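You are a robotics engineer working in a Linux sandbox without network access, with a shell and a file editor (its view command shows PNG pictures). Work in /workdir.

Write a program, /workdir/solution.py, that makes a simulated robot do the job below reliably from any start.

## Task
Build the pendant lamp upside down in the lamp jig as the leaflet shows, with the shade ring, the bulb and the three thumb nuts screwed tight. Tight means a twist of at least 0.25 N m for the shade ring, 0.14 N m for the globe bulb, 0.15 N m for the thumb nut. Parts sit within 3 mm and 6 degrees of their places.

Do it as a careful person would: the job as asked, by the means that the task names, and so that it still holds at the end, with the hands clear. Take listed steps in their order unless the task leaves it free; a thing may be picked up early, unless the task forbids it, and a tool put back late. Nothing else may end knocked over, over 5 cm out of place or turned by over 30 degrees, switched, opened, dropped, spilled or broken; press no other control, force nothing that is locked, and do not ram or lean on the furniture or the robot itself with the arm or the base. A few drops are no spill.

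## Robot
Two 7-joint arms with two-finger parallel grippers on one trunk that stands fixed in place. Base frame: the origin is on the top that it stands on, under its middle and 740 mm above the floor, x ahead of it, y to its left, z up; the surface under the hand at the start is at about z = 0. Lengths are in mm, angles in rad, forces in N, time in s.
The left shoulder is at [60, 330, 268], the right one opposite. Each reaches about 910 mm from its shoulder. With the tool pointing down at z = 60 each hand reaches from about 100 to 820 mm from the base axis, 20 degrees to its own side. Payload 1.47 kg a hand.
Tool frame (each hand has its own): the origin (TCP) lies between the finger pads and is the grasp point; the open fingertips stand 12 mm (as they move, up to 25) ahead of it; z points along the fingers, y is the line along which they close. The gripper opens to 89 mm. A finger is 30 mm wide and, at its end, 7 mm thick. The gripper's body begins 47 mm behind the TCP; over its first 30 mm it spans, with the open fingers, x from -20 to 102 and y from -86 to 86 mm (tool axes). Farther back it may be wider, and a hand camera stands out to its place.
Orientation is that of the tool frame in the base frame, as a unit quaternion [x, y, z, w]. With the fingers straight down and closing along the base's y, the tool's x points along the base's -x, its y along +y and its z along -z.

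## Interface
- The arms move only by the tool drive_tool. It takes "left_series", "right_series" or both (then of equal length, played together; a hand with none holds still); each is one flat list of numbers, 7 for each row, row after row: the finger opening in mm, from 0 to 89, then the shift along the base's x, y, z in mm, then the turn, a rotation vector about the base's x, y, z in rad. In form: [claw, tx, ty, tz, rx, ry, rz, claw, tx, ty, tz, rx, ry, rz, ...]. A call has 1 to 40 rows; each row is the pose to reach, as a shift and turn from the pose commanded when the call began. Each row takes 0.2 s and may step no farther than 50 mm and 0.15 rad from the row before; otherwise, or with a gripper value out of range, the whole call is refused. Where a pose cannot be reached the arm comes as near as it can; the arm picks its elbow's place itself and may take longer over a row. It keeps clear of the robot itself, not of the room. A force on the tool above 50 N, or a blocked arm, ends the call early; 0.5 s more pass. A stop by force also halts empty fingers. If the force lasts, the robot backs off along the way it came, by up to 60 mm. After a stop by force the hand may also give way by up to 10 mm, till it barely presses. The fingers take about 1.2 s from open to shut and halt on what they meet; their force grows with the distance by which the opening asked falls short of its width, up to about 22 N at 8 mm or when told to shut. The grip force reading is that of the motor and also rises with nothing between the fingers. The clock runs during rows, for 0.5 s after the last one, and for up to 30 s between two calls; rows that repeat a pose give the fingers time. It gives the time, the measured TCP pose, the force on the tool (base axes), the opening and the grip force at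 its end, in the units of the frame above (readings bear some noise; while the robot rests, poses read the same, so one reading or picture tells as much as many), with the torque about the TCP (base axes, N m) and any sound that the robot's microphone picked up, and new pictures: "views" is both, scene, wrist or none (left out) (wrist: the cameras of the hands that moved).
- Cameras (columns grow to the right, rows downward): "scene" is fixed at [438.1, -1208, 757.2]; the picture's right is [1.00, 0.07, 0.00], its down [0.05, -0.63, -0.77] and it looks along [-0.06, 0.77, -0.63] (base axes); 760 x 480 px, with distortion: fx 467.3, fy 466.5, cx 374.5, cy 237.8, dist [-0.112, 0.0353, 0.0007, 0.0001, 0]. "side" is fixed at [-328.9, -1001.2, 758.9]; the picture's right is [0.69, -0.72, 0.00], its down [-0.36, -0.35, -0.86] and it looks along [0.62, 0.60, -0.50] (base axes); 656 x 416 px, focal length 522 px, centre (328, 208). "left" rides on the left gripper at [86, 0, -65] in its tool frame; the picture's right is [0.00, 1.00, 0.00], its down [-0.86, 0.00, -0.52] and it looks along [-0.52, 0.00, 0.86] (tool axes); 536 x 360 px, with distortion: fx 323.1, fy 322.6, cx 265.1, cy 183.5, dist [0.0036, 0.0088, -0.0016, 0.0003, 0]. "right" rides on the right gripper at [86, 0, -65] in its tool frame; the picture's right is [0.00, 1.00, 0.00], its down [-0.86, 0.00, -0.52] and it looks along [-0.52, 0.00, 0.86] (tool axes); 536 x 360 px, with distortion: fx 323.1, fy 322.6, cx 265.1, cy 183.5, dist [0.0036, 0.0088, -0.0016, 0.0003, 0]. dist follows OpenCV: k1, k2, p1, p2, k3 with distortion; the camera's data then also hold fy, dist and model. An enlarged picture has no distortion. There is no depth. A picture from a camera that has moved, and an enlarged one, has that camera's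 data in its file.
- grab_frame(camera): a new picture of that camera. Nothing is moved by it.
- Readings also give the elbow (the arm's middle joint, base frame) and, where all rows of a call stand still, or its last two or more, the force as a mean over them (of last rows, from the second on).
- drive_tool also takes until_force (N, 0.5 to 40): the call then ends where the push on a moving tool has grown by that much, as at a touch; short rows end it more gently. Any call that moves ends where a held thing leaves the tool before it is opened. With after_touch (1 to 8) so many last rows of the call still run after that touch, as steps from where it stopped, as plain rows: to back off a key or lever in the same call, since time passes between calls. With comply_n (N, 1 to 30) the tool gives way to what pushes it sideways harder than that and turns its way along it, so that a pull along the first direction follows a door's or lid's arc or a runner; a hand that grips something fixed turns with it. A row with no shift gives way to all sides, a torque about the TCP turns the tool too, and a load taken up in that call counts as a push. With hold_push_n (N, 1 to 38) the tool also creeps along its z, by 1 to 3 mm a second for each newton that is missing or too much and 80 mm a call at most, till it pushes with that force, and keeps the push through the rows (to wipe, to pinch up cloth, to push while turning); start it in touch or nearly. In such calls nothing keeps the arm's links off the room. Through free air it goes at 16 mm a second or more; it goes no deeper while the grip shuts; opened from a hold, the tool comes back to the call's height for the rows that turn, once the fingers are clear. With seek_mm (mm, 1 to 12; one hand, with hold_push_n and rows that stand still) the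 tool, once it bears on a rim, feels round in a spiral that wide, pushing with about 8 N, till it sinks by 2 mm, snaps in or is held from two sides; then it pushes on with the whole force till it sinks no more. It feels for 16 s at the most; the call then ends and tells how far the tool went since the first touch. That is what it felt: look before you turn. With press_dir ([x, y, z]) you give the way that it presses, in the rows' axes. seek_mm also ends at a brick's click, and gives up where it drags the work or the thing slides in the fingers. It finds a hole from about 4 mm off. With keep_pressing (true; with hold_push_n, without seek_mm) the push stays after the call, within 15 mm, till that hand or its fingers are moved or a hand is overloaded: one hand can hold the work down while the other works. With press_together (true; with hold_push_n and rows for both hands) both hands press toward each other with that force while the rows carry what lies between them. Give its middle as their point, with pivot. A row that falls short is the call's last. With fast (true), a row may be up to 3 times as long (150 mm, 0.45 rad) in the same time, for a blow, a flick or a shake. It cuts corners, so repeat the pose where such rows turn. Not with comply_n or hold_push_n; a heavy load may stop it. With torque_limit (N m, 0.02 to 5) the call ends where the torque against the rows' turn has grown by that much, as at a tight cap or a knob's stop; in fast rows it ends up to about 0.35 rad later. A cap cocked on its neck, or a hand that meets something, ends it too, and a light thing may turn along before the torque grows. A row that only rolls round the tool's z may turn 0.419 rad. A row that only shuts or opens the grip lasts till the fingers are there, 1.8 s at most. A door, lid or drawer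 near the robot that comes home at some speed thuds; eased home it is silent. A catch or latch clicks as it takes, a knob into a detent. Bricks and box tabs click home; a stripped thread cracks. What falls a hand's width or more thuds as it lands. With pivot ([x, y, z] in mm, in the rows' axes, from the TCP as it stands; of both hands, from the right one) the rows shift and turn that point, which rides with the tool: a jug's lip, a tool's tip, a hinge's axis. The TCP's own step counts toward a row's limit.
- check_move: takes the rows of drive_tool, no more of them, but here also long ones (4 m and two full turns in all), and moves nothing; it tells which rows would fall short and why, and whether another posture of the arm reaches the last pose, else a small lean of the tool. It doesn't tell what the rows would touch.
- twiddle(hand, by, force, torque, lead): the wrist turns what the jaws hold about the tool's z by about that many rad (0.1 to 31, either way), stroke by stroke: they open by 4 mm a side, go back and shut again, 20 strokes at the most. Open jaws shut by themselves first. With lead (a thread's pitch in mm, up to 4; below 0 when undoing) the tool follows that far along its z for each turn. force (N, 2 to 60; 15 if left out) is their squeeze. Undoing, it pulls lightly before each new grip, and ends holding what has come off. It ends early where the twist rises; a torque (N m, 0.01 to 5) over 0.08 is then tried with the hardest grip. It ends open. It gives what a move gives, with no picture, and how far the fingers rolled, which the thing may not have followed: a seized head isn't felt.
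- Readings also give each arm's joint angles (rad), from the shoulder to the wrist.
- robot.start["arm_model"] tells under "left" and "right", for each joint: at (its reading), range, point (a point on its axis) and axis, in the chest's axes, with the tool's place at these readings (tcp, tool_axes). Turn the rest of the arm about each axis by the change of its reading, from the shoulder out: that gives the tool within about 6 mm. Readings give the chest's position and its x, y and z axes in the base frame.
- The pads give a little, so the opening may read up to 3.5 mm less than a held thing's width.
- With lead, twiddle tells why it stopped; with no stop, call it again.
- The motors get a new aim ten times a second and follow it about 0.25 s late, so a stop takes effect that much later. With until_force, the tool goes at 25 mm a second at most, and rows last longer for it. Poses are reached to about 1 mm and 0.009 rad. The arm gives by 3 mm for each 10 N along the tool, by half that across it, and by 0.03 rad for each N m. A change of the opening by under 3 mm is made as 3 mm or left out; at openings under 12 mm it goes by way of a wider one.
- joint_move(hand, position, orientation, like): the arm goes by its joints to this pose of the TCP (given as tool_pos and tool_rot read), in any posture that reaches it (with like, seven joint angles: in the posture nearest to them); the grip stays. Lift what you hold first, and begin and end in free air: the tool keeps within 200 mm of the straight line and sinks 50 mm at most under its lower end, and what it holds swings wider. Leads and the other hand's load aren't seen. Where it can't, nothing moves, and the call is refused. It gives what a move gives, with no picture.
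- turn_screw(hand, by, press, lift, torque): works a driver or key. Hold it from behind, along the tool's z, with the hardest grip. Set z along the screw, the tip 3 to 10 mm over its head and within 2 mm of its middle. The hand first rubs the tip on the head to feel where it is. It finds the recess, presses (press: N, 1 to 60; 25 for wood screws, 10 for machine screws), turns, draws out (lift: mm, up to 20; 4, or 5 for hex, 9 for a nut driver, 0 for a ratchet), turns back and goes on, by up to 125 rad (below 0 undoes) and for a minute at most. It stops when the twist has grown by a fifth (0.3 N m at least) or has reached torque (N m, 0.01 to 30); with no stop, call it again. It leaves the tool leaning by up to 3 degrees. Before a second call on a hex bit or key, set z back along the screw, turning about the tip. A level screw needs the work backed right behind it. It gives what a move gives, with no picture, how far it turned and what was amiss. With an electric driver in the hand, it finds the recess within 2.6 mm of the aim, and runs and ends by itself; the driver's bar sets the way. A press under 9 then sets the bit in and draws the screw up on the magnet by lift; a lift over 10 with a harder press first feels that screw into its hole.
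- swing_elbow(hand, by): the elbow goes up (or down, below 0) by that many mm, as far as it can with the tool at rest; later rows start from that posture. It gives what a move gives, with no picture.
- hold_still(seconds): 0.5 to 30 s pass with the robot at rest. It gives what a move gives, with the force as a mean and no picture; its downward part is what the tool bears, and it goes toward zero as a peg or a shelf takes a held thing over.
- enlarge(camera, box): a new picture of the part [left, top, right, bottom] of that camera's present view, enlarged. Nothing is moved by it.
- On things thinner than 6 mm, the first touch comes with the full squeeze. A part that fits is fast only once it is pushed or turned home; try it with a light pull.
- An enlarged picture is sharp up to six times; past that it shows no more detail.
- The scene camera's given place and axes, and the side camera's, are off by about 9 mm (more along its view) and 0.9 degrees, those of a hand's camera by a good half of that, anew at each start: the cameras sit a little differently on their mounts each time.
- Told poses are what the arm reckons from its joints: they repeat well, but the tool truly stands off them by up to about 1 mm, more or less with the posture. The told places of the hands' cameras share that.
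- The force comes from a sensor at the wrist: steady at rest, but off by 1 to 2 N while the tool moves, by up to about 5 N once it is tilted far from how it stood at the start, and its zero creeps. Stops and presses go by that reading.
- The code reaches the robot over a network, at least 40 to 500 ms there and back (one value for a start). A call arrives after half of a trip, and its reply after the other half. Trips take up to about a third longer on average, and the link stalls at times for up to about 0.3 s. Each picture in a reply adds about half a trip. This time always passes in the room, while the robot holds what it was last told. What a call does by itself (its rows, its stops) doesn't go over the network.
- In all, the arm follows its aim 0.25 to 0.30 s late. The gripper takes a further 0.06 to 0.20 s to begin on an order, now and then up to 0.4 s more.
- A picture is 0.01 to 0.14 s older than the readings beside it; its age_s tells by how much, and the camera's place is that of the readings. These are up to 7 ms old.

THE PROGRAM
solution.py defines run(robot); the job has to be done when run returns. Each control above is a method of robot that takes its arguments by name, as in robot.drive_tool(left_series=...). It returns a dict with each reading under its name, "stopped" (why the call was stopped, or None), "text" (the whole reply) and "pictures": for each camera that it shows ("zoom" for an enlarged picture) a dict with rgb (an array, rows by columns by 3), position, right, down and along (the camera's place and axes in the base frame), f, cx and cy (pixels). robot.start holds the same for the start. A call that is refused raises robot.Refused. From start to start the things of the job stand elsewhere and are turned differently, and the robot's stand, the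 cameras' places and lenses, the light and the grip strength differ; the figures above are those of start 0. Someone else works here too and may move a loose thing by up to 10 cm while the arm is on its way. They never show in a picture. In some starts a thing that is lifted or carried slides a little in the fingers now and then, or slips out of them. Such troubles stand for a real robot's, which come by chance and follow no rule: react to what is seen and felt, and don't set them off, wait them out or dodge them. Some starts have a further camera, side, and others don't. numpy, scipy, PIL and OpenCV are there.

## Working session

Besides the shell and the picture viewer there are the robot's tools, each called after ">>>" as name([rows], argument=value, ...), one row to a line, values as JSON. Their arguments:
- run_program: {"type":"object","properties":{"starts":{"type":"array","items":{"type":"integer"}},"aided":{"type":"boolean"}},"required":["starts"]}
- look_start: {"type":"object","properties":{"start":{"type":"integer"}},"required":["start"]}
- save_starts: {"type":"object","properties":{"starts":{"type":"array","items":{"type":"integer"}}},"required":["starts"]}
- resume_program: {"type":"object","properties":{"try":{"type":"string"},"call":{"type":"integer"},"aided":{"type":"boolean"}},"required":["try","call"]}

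Start 0 reads:
time: 0.0
left_tool_pos: [461.6, 30.3, 354.6]
left_tool_rot: [0.0, 1.0, 0.0, 0.001]
left_force: [0.0, 0.0, 0.0]
left_moment: [0.0, 0.0, 0.0]
left_finger_gap: 88.8
left_gripper_force: 0.2
left_joint angles: [0.461, 0.086, 0.192, 1.58, -0.016, 1.477, -2.487]
left_elbow: [124.0, 287.0, 555.6]
right_tool_pos: [488.8, -440.7, 328.2]
right_tool_rot: [-0.001, 1.0, -0.001, 0.0]
right_force: [0.0, 0.0, 0.0]
right_moment: [0.0, 0.0, 0.0]
right_finger_gap: 88.8
right_gripper_force: 0.1
right_joint angles: [-1.026, -0.169, 0.707, 1.888, 0.11, 1.382, 2.794]
right_elbow: [84.1, -303.8, 563.9]
chest position: [-0.0, 0.0, 267.9]
chest axes: [[1.0, 0.0004, 0.0], [-0.0004, 1.0, 0.0], [0.0, 0.0, 1.0]]
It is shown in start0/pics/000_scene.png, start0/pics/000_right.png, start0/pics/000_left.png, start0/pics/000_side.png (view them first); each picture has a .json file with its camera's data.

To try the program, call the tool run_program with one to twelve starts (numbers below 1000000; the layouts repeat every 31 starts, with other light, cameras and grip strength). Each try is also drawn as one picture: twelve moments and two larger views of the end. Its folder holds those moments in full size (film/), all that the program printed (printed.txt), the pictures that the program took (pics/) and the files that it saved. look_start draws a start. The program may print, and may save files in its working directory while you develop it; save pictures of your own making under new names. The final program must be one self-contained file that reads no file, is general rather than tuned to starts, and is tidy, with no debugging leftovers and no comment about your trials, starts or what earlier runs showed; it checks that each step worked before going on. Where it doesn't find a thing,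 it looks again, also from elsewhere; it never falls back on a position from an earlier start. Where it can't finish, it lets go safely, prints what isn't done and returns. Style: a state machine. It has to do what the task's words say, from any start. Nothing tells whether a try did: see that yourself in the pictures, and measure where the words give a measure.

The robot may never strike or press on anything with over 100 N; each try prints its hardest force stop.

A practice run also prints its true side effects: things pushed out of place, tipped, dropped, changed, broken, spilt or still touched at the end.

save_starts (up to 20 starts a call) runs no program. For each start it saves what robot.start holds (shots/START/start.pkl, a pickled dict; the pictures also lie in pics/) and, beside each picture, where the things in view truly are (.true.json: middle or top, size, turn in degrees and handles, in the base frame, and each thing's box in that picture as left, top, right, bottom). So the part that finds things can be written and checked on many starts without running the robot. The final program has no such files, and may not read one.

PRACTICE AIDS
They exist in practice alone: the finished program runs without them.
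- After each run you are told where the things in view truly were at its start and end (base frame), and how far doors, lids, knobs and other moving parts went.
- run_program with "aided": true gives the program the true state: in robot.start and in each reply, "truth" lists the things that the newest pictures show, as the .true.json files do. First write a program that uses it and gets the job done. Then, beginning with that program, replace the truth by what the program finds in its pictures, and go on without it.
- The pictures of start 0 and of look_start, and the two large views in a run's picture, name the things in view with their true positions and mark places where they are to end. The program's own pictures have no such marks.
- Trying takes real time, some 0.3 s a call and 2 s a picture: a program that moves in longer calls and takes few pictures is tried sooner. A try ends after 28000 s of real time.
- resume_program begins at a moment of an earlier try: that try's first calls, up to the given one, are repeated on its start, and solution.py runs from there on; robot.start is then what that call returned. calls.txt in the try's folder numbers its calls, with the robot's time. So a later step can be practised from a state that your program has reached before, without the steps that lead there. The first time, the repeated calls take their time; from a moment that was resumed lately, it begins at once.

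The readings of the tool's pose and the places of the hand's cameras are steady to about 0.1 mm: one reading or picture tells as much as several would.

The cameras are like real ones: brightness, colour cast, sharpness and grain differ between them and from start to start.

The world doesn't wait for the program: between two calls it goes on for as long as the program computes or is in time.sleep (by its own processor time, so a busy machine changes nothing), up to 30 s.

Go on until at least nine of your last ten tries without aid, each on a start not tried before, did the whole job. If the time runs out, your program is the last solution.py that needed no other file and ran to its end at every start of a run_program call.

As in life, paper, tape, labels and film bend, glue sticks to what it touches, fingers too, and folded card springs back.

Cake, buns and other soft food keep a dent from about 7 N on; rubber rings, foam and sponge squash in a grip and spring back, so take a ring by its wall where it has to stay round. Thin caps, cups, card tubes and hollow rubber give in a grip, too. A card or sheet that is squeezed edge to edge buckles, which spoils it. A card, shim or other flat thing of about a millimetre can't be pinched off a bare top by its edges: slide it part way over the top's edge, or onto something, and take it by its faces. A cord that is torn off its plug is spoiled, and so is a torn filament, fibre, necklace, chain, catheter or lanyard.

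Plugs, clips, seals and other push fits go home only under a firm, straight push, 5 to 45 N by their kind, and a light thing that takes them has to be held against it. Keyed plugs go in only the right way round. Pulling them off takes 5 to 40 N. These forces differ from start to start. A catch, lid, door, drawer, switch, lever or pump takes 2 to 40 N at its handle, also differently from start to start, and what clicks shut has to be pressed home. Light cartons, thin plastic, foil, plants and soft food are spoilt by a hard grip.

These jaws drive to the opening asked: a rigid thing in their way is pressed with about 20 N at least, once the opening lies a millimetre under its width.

```bash
cd /workdir; ls -laR . | head -60; nproc; free -g; python3 -c "import numpy, scipy, cv2, PIL, sys; print(sys.version, numpy.__version__, scipy.__version__, cv2.__version__, PIL.__version__)"
```

```text
.:
total 16
drwxr-xr-x  4 agent agent 4096 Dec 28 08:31 .
drwxr-xr-x 22 root  root  4096 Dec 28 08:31 ..
drwxr-xr-x  2 agent agent 4096 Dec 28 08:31 pics
drwxr-xr-x  3 agent agent 4096 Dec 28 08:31 start0

./pics:
total 8
drwxr-xr-x 2 agent agent 4096 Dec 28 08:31 .
drwxr-xr-x 4 agent agent 4096 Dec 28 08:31 ..

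./start0:
total 12
drwxr-xr-x 3 agent agent 4096 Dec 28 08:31 .
drwxr-xr-x 4 agent agent 4096 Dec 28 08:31 ..
drwxr-xr-x 2 agent agent 4096 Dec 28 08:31 pics

./start0/pics:
total 1520
drwxr-xr-x 2 agent agent   4096 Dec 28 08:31 .
drwxr-xr-x 3 agent agent   4096 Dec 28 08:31 ..
-rw-r--r-- 1 agent agent    271 Jan  1  1970 000_left.json
-rw-r--r-- 1 agent agent 300479 Jan  1  1970 000_left.png
-rw-r--r-- 1 agent agent    273 Jan  1  1970 000_right.json
-rw-r--r-- 1 agent agent 276016 Jan  1  1970 000_right.png
-rw-r--r-- 1 agent agent    272 Jan  1  1970 000_scene.json
-rw-r--r-- 1 agent agent 528256 Jan  1  1970 000_scene.png
-rw-r--r-- 1 agent agent    198 Jan  1  1970 000_side.json
-rw-r--r-- 1 agent agent 420294 Jan  1  1970 000_side.png
2
               total        used        free      shared  buff/cache   available
Mem:               3           0           3           0           0           3
Swap:              0           0           0
3.13.15 (main, Aug  5 2026, 12:25:43) [GCC 15.3.0] 2.3.5 1.16.1 4.12.0 12.3.0
```

View /workdir/start0/pics/000_scene.png

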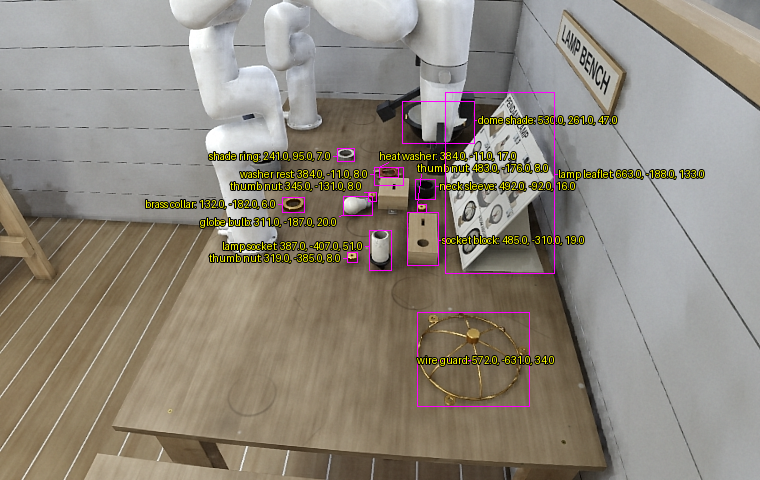

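View /workdir/start0/pics/000_right.png

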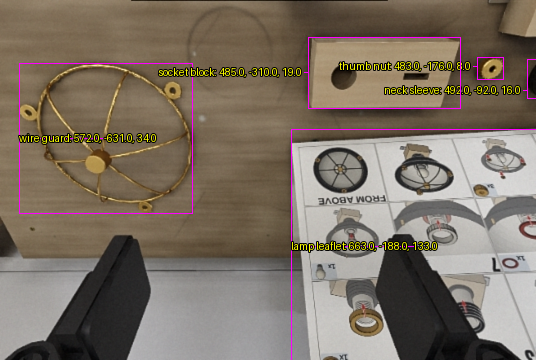

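View /workdir/start0/pics/000_left.png

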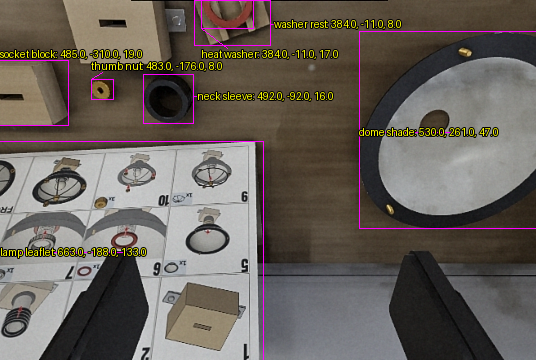

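View /workdir/start0/pics/000_side.png

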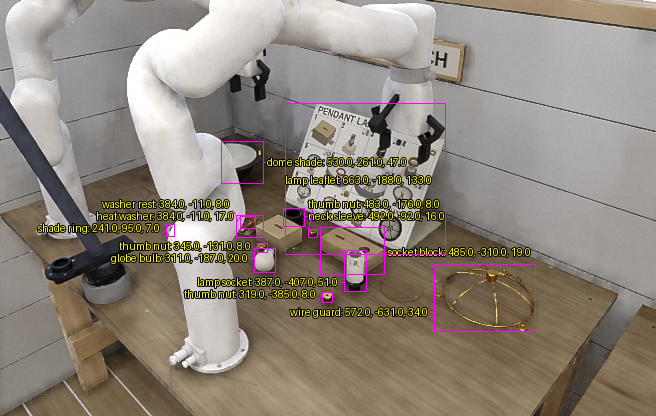

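>>> save_starts(starts=[0,1,2,3,4,5,6,7,8,9,10,11,12,13,14,15,16,17,18,19])

```text
shots/0: start.pkl, pics/000_scene.true.json, pics/000_right.true.json, pics/000_left.true.json, pics/000_side.true.json
shots/1: start.pkl, pics/000_scene.true.json, pics/000_right.true.json, pics/000_left.true.json, pics/000_side.true.json
shots/2: start.pkl, pics/000_scene.true.json, pics/000_right.true.json, pics/000_left.true.json, pics/000_side.true.json
shots/3: start.pkl, pics/000_scene.true.json, pics/000_right.true.json, pics/000_left.true.json, pics/000_side.true.json
shots/4: start.pkl, pics/000_scene.true.json, pics/000_right.true.json, pics/000_left.true.json, pics/000_side.true.json
shots/5: start.pkl, pics/000_scene.true.json, pics/000_right.true.json, pics/000_left.true.json, pics/000_side.true.json
shots/6: start.pkl, pics/000_scene.true.json, pics/000_right.true.json, pics/000_left.true.json, pics/000_side.true.json
shots/7: start.pkl, pics/000_scene.true.json, pics/000_right.true.json, pics/000_left.true.json, pics/000_side.true.json
shots/8: start.pkl, pics/000_scene.true.json, pics/000_right.true.json, pics/000_left.true.json, pics/000_side.true.json
shots/9: start.pkl, pics/000_scene.true.json, pics/000_right.true.json, pics/000_left.true.json, pics/000_side.true.json
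shots/10: start.pkl, pics/000_scene.true.json, pics/000_right.true.json, pics/000_left.true.json, pics/000_side.true.json
shots/11: start.pkl, pics/000_scene.true.json, pics/000_right.true.json, pics/000_left.true.json, pics/000_side.true.json
shots/12: start.pkl, pics/000_scene.true.json, pics/000_right.true.json, pics/000_left.true.json, pics/000_side.true.json
shots/13: start.pkl, pics/000_scene.true.json, pics/000_right.true.json, pics/000_left.true.json, pics/000_side.true.json
shots/14: start.pkl, pics/000_scene.true.json, pics/000_right.true.json, pics/000_left.true.json, pics/000_side.true.json
shots/15: start.pkl, pics/000_scene.true.json, pics/000_right.true.json, pics/000_left.true.json, pics/000_side.true.json
shots/16: start.pkl, pics/000_scene.true.json, pics/000_right.true.json, pics/000_left.true.json, pics/000_side.true.json
shots/17: start.pkl, pics/000_scene.true.json, pics/000_right.true.json, pics/000_left.true.json, pics/000_side.true.json
shots/18: start.pkl, pics/000_scene.true.json, pics/000_right.true.json, pics/000_left.true.json, pics/000_side.true.json
shots/19: start.pkl, pics/000_scene.true.json, pics/000_right.true.json, pics/000_left.true.json, pics/000_side.true.json
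```

```bash
cd /workdir; cat start0/pics/*.json; ls shots shots/0 shots/0/pics; cat shots/0/pics/*scene*.true.json
```

```text
{"position": [376.1, 30.2, 419.5], "right": [0.0011, 1.0, -0.0009], "down": [0.8547, -0.0005, 0.5191], "along": [0.5191, -0.0014, -0.8547], "f": 323.1, "cx": 265.1, "cy": 183.5, "fy": 322.6, "dist": [0.0036, 0.0088, -0.0016, 0.0003, 0], "model": "radial", "age_s": 0.025}{"position": [404.1, -440.4, 392.6], "right": [-0.0006, 1.0, -0.0019], "down": [0.8552, 0.0015, 0.5183], "along": [0.5183, -0.0013, -0.8552], "f": 323.1, "cx": 265.1, "cy": 183.5, "fy": 322.6, "dist": [0.0036, 0.0088, -0.0016, 0.0003, 0], "model": "radial", "age_s": 0.024}{"position": [438.1, -1208.0, 757.2], "right": [0.9974, 0.0723, 0.0], "down": [0.0459, -0.6327, -0.7731], "along": [-0.0559, 0.771, -0.6343], "f": 467.3, "cx": 374.5, "cy": 237.8, "fy": 466.5, "dist": [-0.112, 0.0353, 0.0007, 0.0001, 0], "model": "radial", "age_s": 0.091}{"position": [-328.9, -1001.2, 758.9], "right": [0.6927, -0.7212, 0.0], "down": [-0.3626, -0.3482, -0.8644], "along": [0.6235, 0.5988, -0.5027], "f": 521.6, "cx": 328.0, "cy": 208.0, "age_s": 0.065}shots:
0
1
10
11
12
13
14
15
16
17
18
19
2
3
4
5
6
7
8
9

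shots/0:
pics
start.pkl

shots/0/pics:
000_left.json
000_left.png
000_left.true.json
000_right.json
000_right.png
000_right.true.json
000_scene.json
000_scene.png
000_scene.true.json
000_side.json
000_side.png
000_side.true.json
{"time_s": 0.0, "things": [{"name": "lamp socket", "centre": [387.0, -407.0, 51.0], "size": [48.0, 48.0, 102.0], "yaw": -43.0, "tilt": 0, "foot_top_z": [0.0, 102.0], "box": [369, 230, 391, 270]}, {"name": "neck sleeve", "centre": [492.0, -92.0, 16.0], "size": [54.0, 54.0, 32.0], "yaw": -145.0, "tilt": 0, "foot_top_z": [0.0, 32.0], "box": [415, 179, 435, 199]}, {"name": "brass collar", "centre": [132.0, -182.0, 6.0], "size": [58.0, 58.0, 12.0], "yaw": -63.0, "tilt": 0, "foot_top_z": [0.0, 12.0], "box": [282, 197, 304, 212]}, {"name": "dome shade", "centre": [530.0, 261.0, 47.0], "size": [240.0, 236.0, 94.0], "yaw": -130.0, "tilt": 0, "foot_top_z": [0.0, 94.0], "box": [402, 101, 474, 143]}, {"name": "heat washer", "centre": [384.0, -11.0, 17.0], "size": [56.0, 56.0, 4.0], "yaw": -72.0, "tilt": 0, "foot_top_z": [15.0, 19.0], "box": [379, 167, 398, 177]}, {"name": "wire guard", "centre": [572.0, -631.0, 34.0], "size": [212.0, 221.0, 70.0], "yaw": 39.0, "tilt": 0, "foot_top_z": [-1.0, 69.0], "box": [417, 312, 529, 406]}, {"name": "shade ring", "centre": [241.0, 95.0, 7.0], "size": [56.0, 56.0, 14.0], "yaw": -123.0, "tilt": 0, "foot_top_z": [0.0, 14.0], "box": [337, 148, 354, 161]}, {"name": "globe bulb", "centre": [311.0, -187.0, 20.0], "size": [46.0, 46.0, 84.0], "yaw": 36.0, "tilt": 79, "foot_top_z": [-11.0, 50.0], "box": [343, 196, 372, 215]}, {"name": "thumb nut", "centre": [345.0, -131.0, 8.0], "size": [22.0, 22.0, 16.0], "yaw": 23.0, "tilt": 0, "foot_top_z": [0.0, 16.0], "box": [368, 192, 376, 201]}, {"name": "thumb nut", "centre": [319.0, -385.0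, 8.0], "size": [22.0, 22.0, 16.0], "yaw": 21.0, "tilt": 0, "foot_top_z": [0.0, 16.0], "box": [347, 252, 357, 262]}, {"name": "thumb nut", "centre": [483.0, -176.0, 8.0], "size": [22.0, 22.0, 16.0], "yaw": 51.0, "tilt": 0, "foot_top_z": [0.0, 16.0], "box": [417, 204, 426, 212]}, {"name": "socket block", "centre": [485.0, -310.0, 19.0], "size": [150.0, 70.0, 38.0], "yaw": -90.0, "tilt": 0, "foot_top_z": [0.0, 38.0], "box": [407, 212, 438, 265]}, {"name": "washer rest", "centre": [384.0, -11.0, 8.0], "size": [75.0, 75.0, 15.0], "yaw": -72.0, "tilt": 0, "foot_top_z": [0.0, 15.0], "box": [374, 167, 403, 185]}, {"name": "lamp leaflet", "centre": [663.0, -188.0, 133.0], "size": [420.0, 193.0, 265.0], "yaw": -87.0, "tilt": 0, "foot_top_z": [0.0, 265.0], "box": [445, 92, 554, 273]}]}
```

>>> save_starts(starts=[20,21,22,23,24,25,26,27,28,29,30,31,32,33])

```text
shots/20: start.pkl, pics/000_scene.true.json, pics/000_right.true.json, pics/000_left.true.json, pics/000_side.true.json
shots/21: start.pkl, pics/000_scene.true.json, pics/000_right.true.json, pics/000_left.true.json, pics/000_side.true.json
shots/22: start.pkl, pics/000_scene.true.json, pics/000_right.true.json, pics/000_left.true.json, pics/000_side.true.json
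shots/23: start.pkl, pics/000_scene.true.json, pics/000_right.true.json, pics/000_left.true.json, pics/000_side.true.json
shots/24: start.pkl, pics/000_scene.true.json, pics/000_right.true.json, pics/000_left.true.json, pics/000_side.true.json
shots/25: start.pkl, pics/000_scene.true.json, pics/000_right.true.json, pics/000_left.true.json, pics/000_side.true.json
shots/26: start.pkl, pics/000_scene.true.json, pics/000_right.true.json, pics/000_left.true.json, pics/000_side.true.json
shots/27: start.pkl, pics/000_scene.true.json, pics/000_right.true.json, pics/000_left.true.json, pics/000_side.true.json
shots/28: start.pkl, pics/000_scene.true.json, pics/000_right.true.json, pics/000_left.true.json, pics/000_side.true.json
shots/29: start.pkl, pics/000_scene.true.json, pics/000_right.true.json, pics/000_left.true.json, pics/000_side.true.json
shots/30: start.pkl, pics/000_scene.true.json, pics/000_right.true.json, pics/000_left.true.json, pics/000_side.true.json
shots/31: start.pkl, pics/000_scene.true.json, pics/000_right.true.json, pics/000_left.true.json, pics/000_side.true.json
shots/32: start.pkl, pics/000_scene.true.json, pics/000_right.true.json, pics/000_left.true.json, pics/000_side.true.json
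shots/33: start.pkl, pics/000_scene.true.json, pics/000_right.true.json, pics/000_left.true.json, pics/000_side.true.json
```

```bash
cd /workdir; python3 -c "
import pickle
s=pickle.load(open('shots/0/start.pkl','rb'))
for k,v in s.items():
    if k=='pictures':
        for c,p in v.items(): print(c,{a:(b if a!='rgb' else b.shape) for a,b in p.items()})
    else: print(k,repr(v))
"
```

```text
stopped None
text 'time: 0.0\nleft_tool_pos: [461.6, 30.3, 354.6]\nleft_tool_rot: [0.0, 1.0, 0.0, 0.001]\nleft_force: [0.0, 0.0, 0.0]\nleft_moment: [0.0, 0.0, 0.0]\nleft_finger_gap: 88.8\nleft_gripper_force: 0.2\nleft_joint angles: [0.461, 0.086, 0.192, 1.58, -0.016, 1.477, -2.487]\nleft_elbow: [124.0, 287.0, 555.6]\nright_tool_pos: [488.8, -440.7, 328.2]\nright_tool_rot: [-0.001, 1.0, -0.001, 0.0]\nright_force: [0.0, 0.0, 0.0]\nright_moment: [0.0, 0.0, 0.0]\nright_finger_gap: 88.8\nright_gripper_force: 0.1\nright_joint angles: [-1.026, -0.169, 0.707, 1.888, 0.11, 1.382, 2.794]\nright_elbow: [84.1, -303.8, 563.9]\nchest position: [-0.0, 0.0, 267.9]\nchest axes: [[1.0, 0.0004, 0.0], [-0.0004, 1.0, 0.0], [0.0, 0.0, 1.0]]'
time 0.0
left_tool_pos [461.6, 30.3, 354.6]
left_tool_rot [0.0, 1.0, 0.0, 0.001]
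left_force [0.0, 0.0, 0.0]
left_moment [0.0, 0.0, 0.0]
left_finger_gap 88.8
left_gripper_force 0.2
left_joint angles [0.461, 0.086, 0.192, 1.58, -0.016, 1.477, -2.487]
left_elbow [124.0, 287.0, 555.6]
right_tool_pos [488.8, -440.7, 328.2]
right_tool_rot [-0.001, 1.0, -0.001, 0.0]
right_force [0.0, 0.0, 0.0]
right_moment [0.0, 0.0, 0.0]
right_finger_gap 88.8
right_gripper_force 0.1
right_joint angles [-1.026, -0.169, 0.707, 1.888, 0.11, 1.382, 2.794]
right_elbow [84.1, -303.8, 563.9]
chest position [-0.0, 0.0, 267.9]
chest axes [[1.0, 0.0004, 0.0], [-0.0004, 1.0, 0.0], [0.0, 0.0, 1.0]]
scene {'position': array([  438.1, -1208. ,   757.2]), 'right': array([0.9974, 0.0723, 0.    ]), 'down': array([ 0.0459, -0.6327, -0.7731]), 'along': array([-0.0559,  0.771 , -0.6343]), 'f': 467.3, 'cx': 374.5, 'cy': 237.8, 'fy': 466.5, 'dist': array([-1.12e-01,  3.53e-02,  7.00e-04,  1.00e-04,  0.00e+00]), 'model': 'radial', 'age_s': 0.091, 'rgb': (480, 760, 3)}
right {'position': array([ 404.1, -440.4,  392.6]), 'right': array([-6.0e-04,  1.0e+00, -1.9e-03]), 'down': array([0.8552, 0.0015, 0.5183]), 'along': array([ 0.5183, -0.0013, -0.8552]), 'f': 323.1, 'cx': 265.1, 'cy': 183.5, 'fy': 322.6, 'dist': array([ 0.0036,  0.0088, -0.0016,  0.0003,  0.    ]), 'model': 'radial', 'age_s': 0.024, 'rgb': (360, 536, 3)}
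left {'position': array([376.1,  30.2, 419.5]), 'right': array([ 1.1e-03,  1.0e+00, -9.0e-04]), 'down': array([ 8.547e-01, -5.000e-04,  5.191e-01]), 'along': array([ 0.5191, -0.0014, -0.8547]), 'f': 323.1, 'cx': 265.1, 'cy': 183.5, 'fy': 322.6, 'dist': array([ 0.0036,  0.0088, -0.0016,  0.0003,  0.    ]), 'model': 'radial', 'age_s': 0.025, 'rgb': (360, 536, 3)}
side {'position': array([ -328.9, -1001.2,   758.9]), 'right': array([ 0.6927, -0.7212,  0.    ]), 'down': array([-0.3626, -0.3482, -0.8644]), 'along': array([ 0.6235,  0.5988, -0.5027]), 'f': 521.6, 'cx': 328.0, 'cy': 208.0, 'age_s': 0.065, 'rgb': (416, 656, 3)}
arm_model {'left': {'at': [0.46112, 0.08465, 0.19164, 1.57935, -0.01641, 1.47742, -2.48797], 'range': [[-3.05433, 3.05433], [-2.02458, 2.05949], [-3.05433, 3.05433], [-0.05236, 3.15905], [-3.05433, 3.05433], [-1.65806, 3.10669], [-3.05433, 3.05433]], 'point': [[60.0, 330.0, 0.0], [60.0, 330.0, 0.0], [82.2, 319.0, 292.0], [123.7, 287.2, 287.6], [400.9, 76.5, 333.4], [400.9, 76.5, 333.4], [461.4, 30.2, 236.5]], 'axis': [[0.0, 0.0, -1.0], [0.445, 0.8956, 0.0], [-0.0758, 0.0377, -0.9964], [0.6068, 0.7947, -0.0161], [-0.7906, 0.6055, 0.0916], [0.608, 0.7939, 0.0002], [-0.0015, 0.0008, 1.0]], 'slides': [False, False, False, False, False, False, False], 'tcp': [461.6, 30.1, 86.7], 'tool_axes': [[-1.0, -0.0001, -0.0015], [-0.0001, 1.0, -0.0008], [0.0015, -0.0008, -1.0]]}, 'right': {'at': [-1.02556, -0.16877, 0.70756, 1.88897, 0.10996, 1.3816, 2.79375], 'range': [[-3.05433, 3.05433], [-2.02458, 2.05949], [-3.05433, 3.05433], [-0.05236, 3.15905], [-3.05433, 3.05433], [-1.65806, 3.10669], [-3.05433, 3.05433]], 'point': [[60.0, -330.0, 0.0], [60.0, -330.0, 0.0], [34.5, -287.9, 288.9], [84.0, -303.8, 295.6], [417.0, -414.7, 307.2], [417.0, -414.7, 307.2], [488.6, -440.6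, 210.2]], 'axis': [[0.0, 0.0, 1.0], [0.855, 0.5186, 0.0], [-0.0871, 0.1437, 0.9858], [0.3174, 0.942, -0.1092], [0.9241, -0.3331, -0.1871], [0.3388, 0.9408, -0.0015], [0.0004, -0.0017, -1.0]], 'slides': [False, False, False, False, False, False, False], 'tcp': [488.7, -440.9, 60.4], 'tool_axes': [[-1.0, -0.0021, -0.0004], [-0.0021, 1.0, -0.0017], [0.0004, -0.0017, -1.0]]}}
```

```bash
cd /workdir; cat > lay.py <<'E'
import json,glob,pickle,numpy as np
for s in range(34):
    th={}
    st=pickle.load(open(f'shots/{s}/start.pkl','rb'))
    seen={}
    for f in glob.glob(f'shots/{s}/pics/*.true.json'):
        for t in json.load(open(f))['things']:
            k=(t['name'],tuple(t['centre']))
            th[k]=t; seen.setdefault(k,[]).append(f.split('_')[1][:2])
    print('START',s,list(st['pictures']),'L',st['left_tool_pos'],'R',st['right_tool_pos'],'chest',st['chest position'],st['chest axes'][0],'scene',st['pictures']['scene']['position'])
    for k in sorted(th):
        t=th[k]; print('   ',t['name'],t['centre'],t['size'],t['yaw'],t['tilt'],''.join(x+' ' for x in seen[k]))
E
python3 lay.py > lay.txt; head -90 lay.txt; grep START lay.txt
```

```text
START 0 ['scene', 'right', 'left', 'side'] L [461.6, 30.3, 354.6] R [488.8, -440.7, 328.2] chest [-0.0, 0.0, 267.9] [1.0, 0.0004, 0.0] scene [  438.1 -1208.    757.2]
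    brass collar [132.0, -182.0, 6.0] [58.0, 58.0, 12.0] -63.0 0 si sc ri le 
    dome shade [530.0, 261.0, 47.0] [240.0, 236.0, 94.0] -130.0 0 si sc ri le 
    globe bulb [311.0, -187.0, 20.0] [46.0, 46.0, 84.0] 36.0 79 si sc ri le 
    heat washer [384.0, -11.0, 17.0] [56.0, 56.0, 4.0] -72.0 0 si sc ri le 
    lamp leaflet [663.0, -188.0, 133.0] [420.0, 193.0, 265.0] -87.0 0 si sc ri le 
    lamp socket [387.0, -407.0, 51.0] [48.0, 48.0, 102.0] -43.0 0 si sc ri le 
    neck sleeve [492.0, -92.0, 16.0] [54.0, 54.0, 32.0] -145.0 0 si sc ri le 
    shade ring [241.0, 95.0, 7.0] [56.0, 56.0, 14.0] -123.0 0 si sc ri le 
    socket block [485.0, -310.0, 19.0] [150.0, 70.0, 38.0] -90.0 0 si sc ri le 
    thumb nut [319.0, -385.0, 8.0] [22.0, 22.0, 16.0] 21.0 0 si sc ri le 
    thumb nut [345.0, -131.0, 8.0] [22.0, 22.0, 16.0] 23.0 0 si sc ri le 
    thumb nut [483.0, -176.0, 8.0] [22.0, 22.0, 16.0] 51.0 0 si sc ri le 
    washer rest [384.0, -11.0, 8.0] [75.0, 75.0, 15.0] -72.0 0 si sc ri le 
    wire guard [572.0, -631.0, 34.0] [212.0, 221.0, 70.0] 39.0 0 si sc ri le 
START 1 ['scene', 'right', 'left', 'side'] L [390.6, 29.6, 299.7] R [246.9, -683.9, 265.5] chest [0.1, -0.1, 268.3] [1.0, 0.0, 0.0] scene [ 335.3 -265.9 1304. ]
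    brass collar [502.0, -27.0, 6.0] [58.0, 58.0, 12.0] 9.0 0 si sc ri le 
    dome shade [512.0, 290.0, 47.0] [240.0, 236.0, 94.0] -158.0 0 si sc ri le 
    globe bulb [466.0, -468.0, 20.0] [46.0, 46.0, 84.0] -167.0 79 si sc ri le 
    heat washer [382.0, 32.0, 17.0] [56.0, 56.0, 4.0] -110.0 0 si sc ri le 
    lamp leaflet [674.0, -150.0, 133.0] [420.0, 193.0, 265.0] -90.0 0 si sc ri le 
    lamp socket [502.0, -183.0, 51.0] [48.0, 48.0, 102.0] -158.0 0 si sc ri le 
    neck sleeve [327.0, -411.0, 16.0] [54.0, 54.0, 32.0] 162.0 0 si sc ri le 
    shade ring [247.0, -192.0, 7.0] [56.0, 56.0, 14.0] 172.0 0 si sc ri le 
    socket block [485.0, -310.0, 19.0] [150.0, 70.0, 38.0] -90.0 0 si sc ri le 
    thumb nut [150.0, 46.0, 8.0] [22.0, 22.0, 16.0] 26.0 0 si sc ri le 
    thumb nut [231.0, -323.0, 8.0] [22.0, 22.0, 16.0] -87.0 0 si sc ri le 
    thumb nut [302.0, -75.0, 8.0] [22.0, 22.0, 16.0] 166.0 0 si sc ri le 
    washer rest [382.0, 32.0, 8.0] [75.0, 75.0, 15.0] -110.0 0 si sc ri le 
    wire guard [409.0, -668.0, 34.0] [212.0, 221.0, 70.0] -149.0 0 si sc ri le 
START 2 ['scene', 'right', 'left', 'side'] L [366.4, 138.9, 326.6] R [400.2, -231.7, 294.1] chest [-0.0, -0.2, 268.1] [1.0, 0.0004, 0.0] scene [  527.6 -1173.8  1189.6]
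    brass collar [163.0, 20.0, 6.0] [58.0, 58.0, 12.0] 68.0 0 si sc ri le 
    dome shade [540.0, 258.0, 47.0] [240.0, 236.0, 94.0] -170.0 0 si sc ri le 
    globe bulb [387.0, -403.0, 20.0] [46.0, 46.0, 84.0] -112.0 79 si sc ri le 
    heat washer [386.0, -6.0, 17.0] [56.0, 56.0, 4.0] -76.0 0 si sc ri le 
    lamp leaflet [674.0, -150.0, 133.0] [420.0, 193.0, 265.0] -90.0 0 si sc ri le 
    lamp socket [512.0, -194.0, 51.0] [48.0, 48.0, 102.0] -126.0 0 si sc ri le 
    neck sleeve [314.0, -227.0, 16.0] [54.0, 54.0, 32.0] -125.0 0 si sc ri le 
    shade ring [515.0, -29.0, 7.0] [56.0, 56.0, 14.0] 130.0 0 si sc ri le 
    socket block [485.0, -310.0, 19.0] [150.0, 70.0, 38.0] -90.0 0 si sc ri le 
    thumb nut [246.0, -411.0, 8.0] [22.0, 22.0, 16.0] -171.0 0 si sc ri le 
    thumb nut [253.0, 97.0, 8.0] [22.0, 22.0, 16.0] -40.0 0 si sc ri le 
    thumb nut [259.0, -66.0, 8.0] [22.0, 22.0, 16.0] -53.0 0 si sc ri le 
    washer rest [386.0, -6.0, 8.0] [75.0, 75.0, 15.0] -76.0 0 si sc ri le 
    wire guard [512.0, -582.0, 34.0] [212.0, 221.0, 70.0] 10.0 0 si sc ri le 
START 3 ['scene', 'right', 'left', 'side'] L [459.0, 61.7, 359.1] R [469.0, -456.2, 327.0] chest [0.0, 0.0, 268.1] [1.0, 0.0004, 0.0] scene [ 738.9  523.  1038.8]
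    brass collar [223.0, -62.0, 6.0] [58.0, 58.0, 12.0] -178.0 0 si sc ri le 
    dome shade [557.0, 316.0, 47.0] [240.0, 236.0, 94.0] 140.0 0 si sc ri le 
    globe bulb [354.0, -219.0, 20.0] [46.0, 46.0, 84.0] -21.0 79 si sc ri le 
    heat washer [329.0, 38.0, 17.0] [56.0, 56.0, 4.0] -87.0 0 si sc ri le 
    lamp leaflet [674.0, -150.0, 133.0] [420.0, 193.0, 265.0] -90.0 0 si sc ri le 
    lamp socket [346.0, -406.0, 51.0] [48.0, 48.0, 102.0] -2.0 0 si sc ri le 
    neck sleeve [465.0, 3.0, 16.0] [54.0, 54.0, 32.0] 21.0 0 si sc ri le 
    shade ring [478.0, -99.0, 7.0] [56.0, 56.0, 14.0] -64.0 0 si sc ri le 
    socket block [485.0, -310.0, 19.0] [150.0, 70.0, 38.0] -90.0 0 si sc ri le 
    thumb nut [276.0, -122.0, 8.0] [22.0, 22.0, 16.0] 36.0 0 si sc ri le 
    thumb nut [375.0, -334.0, 8.0] [22.0, 22.0, 16.0] -17.0 0 si sc ri le 
    thumb nut [468.0, -179.0, 8.0] [22.0, 22.0, 16.0] 81.0 0 si sc ri le 
    washer rest [329.0, 38.0, 8.0] [75.0, 75.0, 15.0] -87.0 0 si sc ri le 
    wire guard [561.0, -603.0, 34.0] [212.0, 221.0, 70.0] -94.0 0 si sc ri le 
START 4 ['scene', 'right', 'left', 'side'] L [382.3, 514.3, 331.9] R [461.9, 25.1, 307.7] chest [-0.2, -0.0, 268.1] [1.0, 0.0, 0.0] scene [ 741.1  706.7 1084.3]
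    brass collar [152.0, 259.0, 6.0] [58.0, 58.0, 12.0] -151.0 0 si sc ri le 
    dome shade [424.0, 696.0, 47.0] [240.0, 236.0, 94.0] 17.0 0 si sc ri le 
    globe bulb [256.0, 228.0, 20.0] [46.0, 46.0, 84.0] 5.0 79 si sc ri le 
    heat washer [420.0, 408.0, 17.0] [56.0, 56.0, 4.0] -94.0 0 si sc ri le 
    lamp leaflet [678.0, 255.0, 133.0] [420.0, 193.0, 265.0] -90.0 0 si sc ri le 
    lamp socket [166.0, 77.0, 51.0] [48.0, 48.0, 102.0] -134.0 0 si sc ri le 
    neck sleeve [247.0, 484.0, 16.0] [54.0, 54.0, 32.0] 7.0 0 si sc ri le 
    shade ring [518.0, 270.0, 7.0] [56.0, 56.0, 14.0] -172.0 0 si sc ri le 
    socket block [485.0, 90.0, 19.0] [150.0, 70.0, 38.0] -90.0 0 si sc ri le 
    thumb nut [341.0, 217.0, 8.0] [22.0, 22.0, 16.0] -95.0 0 si sc ri le 
    thumb nut [343.0, 279.0, 8.0] [22.0, 22.0, 16.0] -155.0 0 si sc ri le 
    thumb nut [553.0, 94.0, 8.0] [22.0, 22.0, 16.0] -100.0 0 si sc ri le 
    washer rest [420.0, 408.0, 8.0] [75.0, 75.0, 15.0] -94.0 0 si sc ri le 
    wire guard [424.0, -212.0, 34.0] [212.0, 221.0, 70.0] 106.0 0 si sc ri le 
START 5 ['scene', 'right', 'left', 'side'] L [385.0, 70.8, 316.1] R [471.5, -341.0, 268.5] chest [0.1, -0.1, 268.1] [1.0, 0.0004, 0.0] scene [ 706.4  317.1 1039.6]
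    brass collar [202.0, -179.0, 6.0] [58.0, 58.0, 12.0] 36.0 0 si sc ri le 
    dome shade [472.0, 285.0, 47.0] [240.0, 236.0, 94.0] -3.0 0 si sc ri le 
    globe bulb [410.0, -338.0, 20.0] [46.0, 46.0, 84.0] -19.0 79 si sc ri le 
    heat washer [381.0, 7.0, 17.0] [56.0, 56.0, 4.0] -73.0 0 si sc ri le 
    lamp leaflet [646.0, -206.0, 133.0] [420.0, 193.0, 265.0] -87.0 0 si sc ri le 
    lamp socket [327.0, -210.0, 51.0] [48.0, 48.0, 102.0] 174.0 0 si sc ri le 
    neck sleeve [198.0, 29.0, 16.0] [54.0, 54.0, 32.0] 149.0 0 si sc ri le 
    shade ring [509.0, 54.0, 7.0] [56.0, 56.0, 14.0] -92.0 0 si sc ri le 
    socket block [485.0, -310.0, 19.0] [150.0, 70.0, 38.0] -90.0 0 si sc ri le 
    thumb nut [300.0, -393.0, 8.0] [22.0, 22.0, 16.0] 118.0 0 si sc ri le 
    thumb nut [342.0, -132.0, 8.0] [22.0, 22.0, 16.0] 98.0 0 si sc ri le 
    thumb nut [490.0, -112.0, 8.0] [22.0, 22.0, 16.0] -99.0 0 si sc ri le 
    washer rest [381.0, 7.0, 8.0] [75.0, 75.0, 15.0] -73.0 0 si sc ri le 
    wire guard [417.0, -596.0, 34.0] [212.0, 221.0, 70.0] 92.0 0 si sc ri le 
START 0 ['scene', 'right', 'left', 'side'] L [461.6, 30.3, 354.6] R [488.8, -440.7, 328.2] chest [-0.0, 0.0, 267.9] [1.0, 0.0004, 0.0] scene [  438.1 -1208.    757.2]
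START 1 ['scene', 'right', 'left', 'side'] L [390.6, 29.6, 299.7] R [246.9, -683.9, 265.5] chest [0.1, -0.1, 268.3] [1.0, 0.0, 0.0] scene [ 335.3 -265.9 1304. ]
START 2 ['scene', 'right', 'left', 'side'] L [366.4, 138.9, 326.6] R [400.2, -231.7, 294.1] chest [-0.0, -0.2, 268.1] [1.0, 0.0004, 0.0] scene [  527.6 -1173.8  1189.6]
START 3 ['scene', 'right', 'left', 'side'] L [459.0, 61.7, 359.1] R [469.0, -456.2, 327.0] chest [0.0, 0.0, 268.1] [1.0, 0.0004, 0.0] scene [ 738.9  523.  1038.8]
START 4 ['scene', 'right', 'left', 'side'] L [382.3, 514.3, 331.9] R [461.9, 25.1, 307.7] chest [-0.2, -0.0, 268.1] [1.0, 0.0, 0.0] scene [ 741.1  706.7 1084.3]
START 5 ['scene', 'right', 'left', 'side'] L [385.0, 70.8, 316.1] R [471.5, -341.0, 268.5] chest [0.1, -0.1, 268.1] [1.0, 0.0004, 0.0] scene [ 706.4  317.1 1039.6]
START 6 ['scene', 'right', 'left', 'side'] L [384.0, 74.5, 288.3] R [434.5, -376.7, 254.0] chest [0.0, 0.1, 268.0] [1.0, 0.0, 0.0] scene [  133.4 -1174.4  1210. ]
START 7 ['scene', 'right', 'left', 'side'] L [386.7, -62.3, 300.3] R [432.7, -445.8, 329.1] chest [-0.1, -0.1, 268.0] [1.0, 0.0004, 0.0] scene [-317.2  399.   942.4]
START 8 ['scene', 'right', 'left', 'side'] L [462.8, 12.9, 295.6] R [464.1, -395.0, 276.8] chest [0.0, 0.0, 268.0] [1.0, 0.0, 0.0] scene [ 354.6 -264.2 1292.3]
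START 9 ['scene', 'right', 'left', 'side'] L [461.9, 28.3, 354.4] R [263.7, -674.6, 296.3] chest [0.0, 0.1, 268.1] [1.0, 0.0, 0.0] scene [ 610.3 -821.   806.7]
START 10 ['scene', 'right', 'left', 'side'] L [456.1, -80.3, 255.3] R [406.8, -451.7, 271.2] chest [0.0, -0.2, 268.0] [1.0, 0.0, 0.0] scene [-304.6  402.6  858.6]
START 11 ['scene', 'right', 'left', 'side'] L [460.2, 49.9, 232.8] R [419.3, -388.5, 259.1] chest [-0.1, 0.1, 268.0] [1.0, 0.0, 0.0] scene [-100.4  407.   995.5]
START 12 ['scene', 'right', 'left', 'side'] L [387.0, -58.4, 305.0] R [342.9, -409.7, 340.5] chest [-0.1, 0.0, 268.0] [1.0, 0.0004, 0.0] scene [  380.6 -1013.2   813.8]
START 13 ['scene', 'right', 'left', 'side'] L [461.0, -40.9, 232.8] R [412.4, -511.5, 360.6] chest [-0.1, -0.1, 268.2] [1.0, 0.0, 0.0] scene [  205.5 -1332.9  1056.9]
START 14 ['scene', 'right', 'left', 'side'] L [386.3, -66.3, 297.2] R [438.1, -464.2, 321.2] chest [0.0, 0.0, 268.0] [1.0, 0.0004, 0.0] scene [  98.4 -871.   988.2]
START 15 ['scene', 'right', 'left', 'side'] L [489.9, 58.5, 351.2] R [390.2, -398.0, 356.0] chest [0.1, -0.0, 268.0] [1.0, 0.0, 0.0] scene [ 693.2 -764.3  922.9]
START 16 ['scene', 'right', 'left', 'side'] L [461.8, 31.0, 309.0] R [372.6, -274.9, 353.4] chest [-0.1, 0.1, 268.0] [1.0, 0.0004, 0.0] scene [  301.4 -1075.8   706.8]
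START 17 ['scene', 'right', 'left', 'side'] L [442.5, 135.6, 266.1] R [473.0, -370.2, 296.5] chest [-0.1, -0.0, 267.8] [1.0, 0.0, 0.0] scene [ -23.7  426.2 1128. ]
START 18 ['scene', 'right', 'left', 'side'] L [462.9, -4.3, 288.6] R [452.2, -346.6, 267.2] chest [-0.1, -0.1, 268.3] [1.0, 0.0004, 0.0] scene [  184.8 -1078.8   874.4]
START 19 ['scene', 'right', 'left', 'side'] L [383.6, 79.1, 328.2] R [389.9, -249.3, 339.9] chest [-0.1, 0.2, 267.9] [1.0, 0.0004, 0.0] scene [  506.9 -1090.6  1111.9]
START 20 ['scene', 'right', 'left', 'side'] L [462.3, 21.6, 272.0] R [424.9, -458.2, 265.6] chest [0.0, 0.2, 268.1] [1.0, 0.0, 0.0] scene [  108.4 -1063.9   803.1]
START 21 ['scene', 'right', 'left', 'side'] L [483.4, 89.0, 308.4] R [373.6, -364.6, 321.7] chest [0.0, 0.0, 267.9] [1.0, 0.0, 0.0] scene [  721.7 -1237.1   948.1]
START 22 ['scene', 'right', 'left', 'side'] L [385.4, 68.1, 319.4] R [420.3, -333.7, 254.2] chest [0.0, -0.1, 268.0] [1.0, 0.0004, 0.0] scene [ -188.9 -1326.6   860.3]
START 23 ['scene', 'right', 'left', 'side'] L [455.6, 81.7, 277.6] R [454.2, -358.5, 295.0] chest [0.1, -0.2, 268.0] [1.0, 0.0, 0.0] scene [ 118.9 -849.2  808.2]
START 24 ['scene', 'right', 'left', 'side'] L [462.7, -4.3, 269.5] R [417.0, -333.4, 280.0] chest [0.0, -0.0, 268.0] [1.0, 0.0, 0.0] scene [  55.4 -877.2  936.3]
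START 25 ['scene', 'right', 'left', 'side'] L [463.1, -3.1, 338.7] R [447.3, -459.3, 289.4] chest [-0.0, -0.2, 267.9] [1.0, 0.0, 0.0] scene [  267.6 -1101.6   909. ]
START 26 ['scene', 'right', 'left', 'side'] L [366.1, 389.2, 312.1] R [387.9, 49.0, 302.9] chest [-0.1, -0.1, 268.0] [1.0, 0.0004, 0.0] scene [-160.3 -332.5  932.1]
START 27 ['scene', 'right', 'left', 'side'] L [462.9, 3.3, 320.8] R [378.5, -517.3, 301.1] chest [0.0, 0.1, 267.9] [1.0, 0.0004, 0.0] scene [-179.4 -924.5  759. ]
START 28 ['scene', 'right', 'left', 'side'] L [546.4, 14.9, 267.6] R [365.2, -481.6, 344.1] chest [0.2, -0.1, 268.1] [1.0, 0.0, 0.0] scene [-179.4  431.4 1058.7]
START 29 ['scene', 'right', 'left', 'side'] L [462.3, 22.3, 307.1] R [421.3, -482.6, 283.0] chest [-0.1, 0.2, 268.0] [1.0, 0.0, 0.0] scene [  115.3 -1047.3   828.3]
START 30 ['scene', 'right', 'left', 'side'] L [462.1, 33.1, 326.2] R [405.8, -496.2, 278.1] chest [-0.1, -0.0, 268.0] [1.0, 0.0, 0.0] scene [ -21.8  379.2 1028.1]
START 31 ['scene', 'right', 'left', 'side'] L [388.5, 46.4, 288.0] R [348.4, -381.8, 328.0] chest [-0.0, -0.1, 268.1] [1.0, 0.0, 0.0] scene [  -19.1 -1143.8   793.6]
START 32 ['scene', 'right', 'left', 'side'] L [390.3, 33.0, 335.2] R [246.4, -684.8, 280.1] chest [0.1, -0.0, 267.9] [1.0, 0.0, 0.0] scene [  452.1 -1282.9  1157.5]
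START 33 ['scene', 'right', 'left', 'side'] L [384.6, 71.7, 326.3] R [350.4, -174.7, 353.4] chest [0.0, -0.2, 267.9] [1.0, 0.0, 0.0] scene [ 396.3 -884.7 1001.7]
```

```bash
cd /workdir; cat > solution.py <<'E'
import numpy as np
from PIL import Image
def run(robot):
    r=robot.joint_move(hand='right',position=[430,-188,330],orientation=[0,0.9659,0,0.2588])
    print(r['text'])
    r=robot.grab_frame(camera='right')
    print(r['text'])
    Image.fromarray(r['pictures']['right']['rgb']).save('leaf_full.png')
    k=0
    for y in (0,120,240):
        for x in (60,200,340):
            r=robot.enlarge(camera='right',box=[x,y,x+179,y+120])
            Image.fromarray(r['pictures']['zoom']['rgb']).save(f'leaf_{k}.png');k+=1
    print(r['text'])
    print({a:(b if a!='rgb' else b.shape) for a,b in r['pictures']['zoom'].items()})
E
```

```text
(no output)
```

>>> run_program(starts=[0])

```text
start 0: the program ran to its end; ended at 4 s after 11 calls; force stops 0; side effects: none; picture: runs/003_start0/film.png
truly, at the start (base frame, mm): lamp socket middle [387.0, -407.0, 51.0], turned -43.0 degrees; neck sleeve middle [492.0, -92.0, 16.0], turned -145.0 degrees; brass collar middle [132.0, -182.0, 6.0], turned -63.0 degrees; dome shade middle [530.0, 261.0, 47.0], turned -130.0 degrees; heat washer middle [384.0, -11.0, 17.0], turned -72.0 degrees; wire guard middle [572.0, -631.0, 34.0], turned 39.0 degrees; shade ring middle [241.0, 95.0, 7.0], turned -123.0 degrees; globe bulb middle [311.0, -187.0, 20.0], turned 36.0 degrees; thumb nut middle [345.0, -131.0, 8.0], turned 23.0 degrees; thumb nut middle [319.0, -385.0, 8.0], turned 21.0 degrees; thumb nut middle [483.0, -176.0, 8.0], turned 51.0 degrees; socket block middle [485.0, -310.0, 19.0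], turned -90.0 degrees; washer rest middle [384.0, -11.0, 8.0], turned -72.0 degrees; lamp leaflet middle [663.0, -188.0, 133.0], turned -87.0 degrees
truly, at the end (base frame, mm): lamp socket middle [387.0, -407.0, 51.0], turned -43.0 degrees; neck sleeve middle [492.0, -92.0, 16.0], turned -145.0 degrees; brass collar middle [132.0, -182.0, 6.0], turned -63.0 degrees; dome shade middle [530.0, 261.0, 47.0], turned -130.0 degrees; heat washer middle [384.0, -11.0, 17.0], turned -72.0 degrees; wire guard middle [572.0, -631.0, 34.0], turned 39.0 degrees; shade ring middle [241.0, 95.0, 7.0], turned -123.0 degrees; globe bulb middle [311.0, -187.0, 20.0], turned 36.0 degrees; thumb nut middle [345.0, -131.0, 8.0], turned 23.0 degrees; thumb nut middle [319.0, -385.0, 8.0], turned 21.0 degrees; thumb nut middle [483.0, -176.0, 8.0], turned 51.0 degrees; lamp leaflet middle [663.0, -188.0, 133.0], turned -87.0 degrees; socket block middle [485.0, -310.0, 19.0], turned -90.0 degrees; washer rest middle [384.0, -11.0, 8.0], turned -72.0 degrees
time: 1.9
left_tool_pos: [461.5, 30.4, 354.5]
left_tool_rot: [0.0, 1.0, 0.0, 0.001]
left_force: [0.0, 0.1, 0.0]
left_moment: [-0.01, 0.0, 0.0]
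left_finger_gap: 88.8
left_gripper_force: 0.1
left_joint angles: [0.461, 0.084, 0.192, 1.58, -0.016, 1.477, -2.489]
left_elbow: [124.0, 287.0, 555.6]
right_tool_pos: [429.8, -188.2, 329.3]
right_tool_rot: [0.001, 0.966, 0.0, 0.26]
right_force: [0.0, -0.4, -0.1]
right_moment: [0.05, 0.01, 0.05]
right_finger_gap: 88.8
right_gripper_force: 0.3
right_joint angles: [-0.723, -1.108, 0.819, 2.447, 0.845, 1.108, 2.88]
right_elbow: [-99.1, -138.2, 430.9]
chest position: [-0.0, 0.0, 267.9]
chest axes: [[1.0, 0.0, 0.0], [0.0, 1.0, 0.0], [0.0, 0.0, 1.0]]
taken
2.97 times; it has an f, cx and cy of its own
{'position': array([ 324.3, -188.1,  342.1]), 'right': array([0.0032, 1.    , 0.001 ]), 'down': array([ 0.4811, -0.0023,  0.8767]), 'along': array([ 0.8767, -0.0023, -0.4811]), 'f': 959.9, 'cx': -218.1, 'cy': -168.1, 'age_s': 0.052, 'rgb': (357, 536, 3)}
```

```bash
cd /workdir; ls -R runs | head -60; cat runs/003_start0/calls.txt
```

```text
runs:
003_start0

runs/003_start0:
calls.txt
film
film.png
leaf_0.png
leaf_1.png
leaf_2.png
leaf_3.png
leaf_4.png
leaf_5.png
leaf_6.png
leaf_7.png
leaf_8.png
leaf_full.png
pics
printed.txt
solution.py

runs/003_start0/film:
00_0s.png
01_0s.png
02_0s.png
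03_0s.png
04_0s.png
05_0s.png
06_4s.png
07_4s.png
08_4s.png
09_4s.png
10_4s.png
11_4s.png

runs/003_start0/pics:
000_left.json
000_left.png
000_right.json
000_right.png
000_scene.json
000_scene.png
000_side.json
000_side.png
002_right.json
002_right.png
003_zoom.json
003_zoom.png
004_zoom.json
004_zoom.png
005_zoom.json
005_zoom.png
006_zoom.json
006_zoom.png
007_zoom.json
007_zoom.png
008_zoom.json
008_zoom.png
009_zoom.json
009_zoom.png
1 1.9 s joint_move
2 1.9 s grab_frame
3 2.1 s enlarge
4 2.3 s enlarge
5 2.5 s enlarge
6 2.7 s enlarge
7 2.9 s enlarge
8 3.1 s enlarge
9 3.4 s enlarge
10 3.6 s enlarge
11 3.8 s enlarge
```

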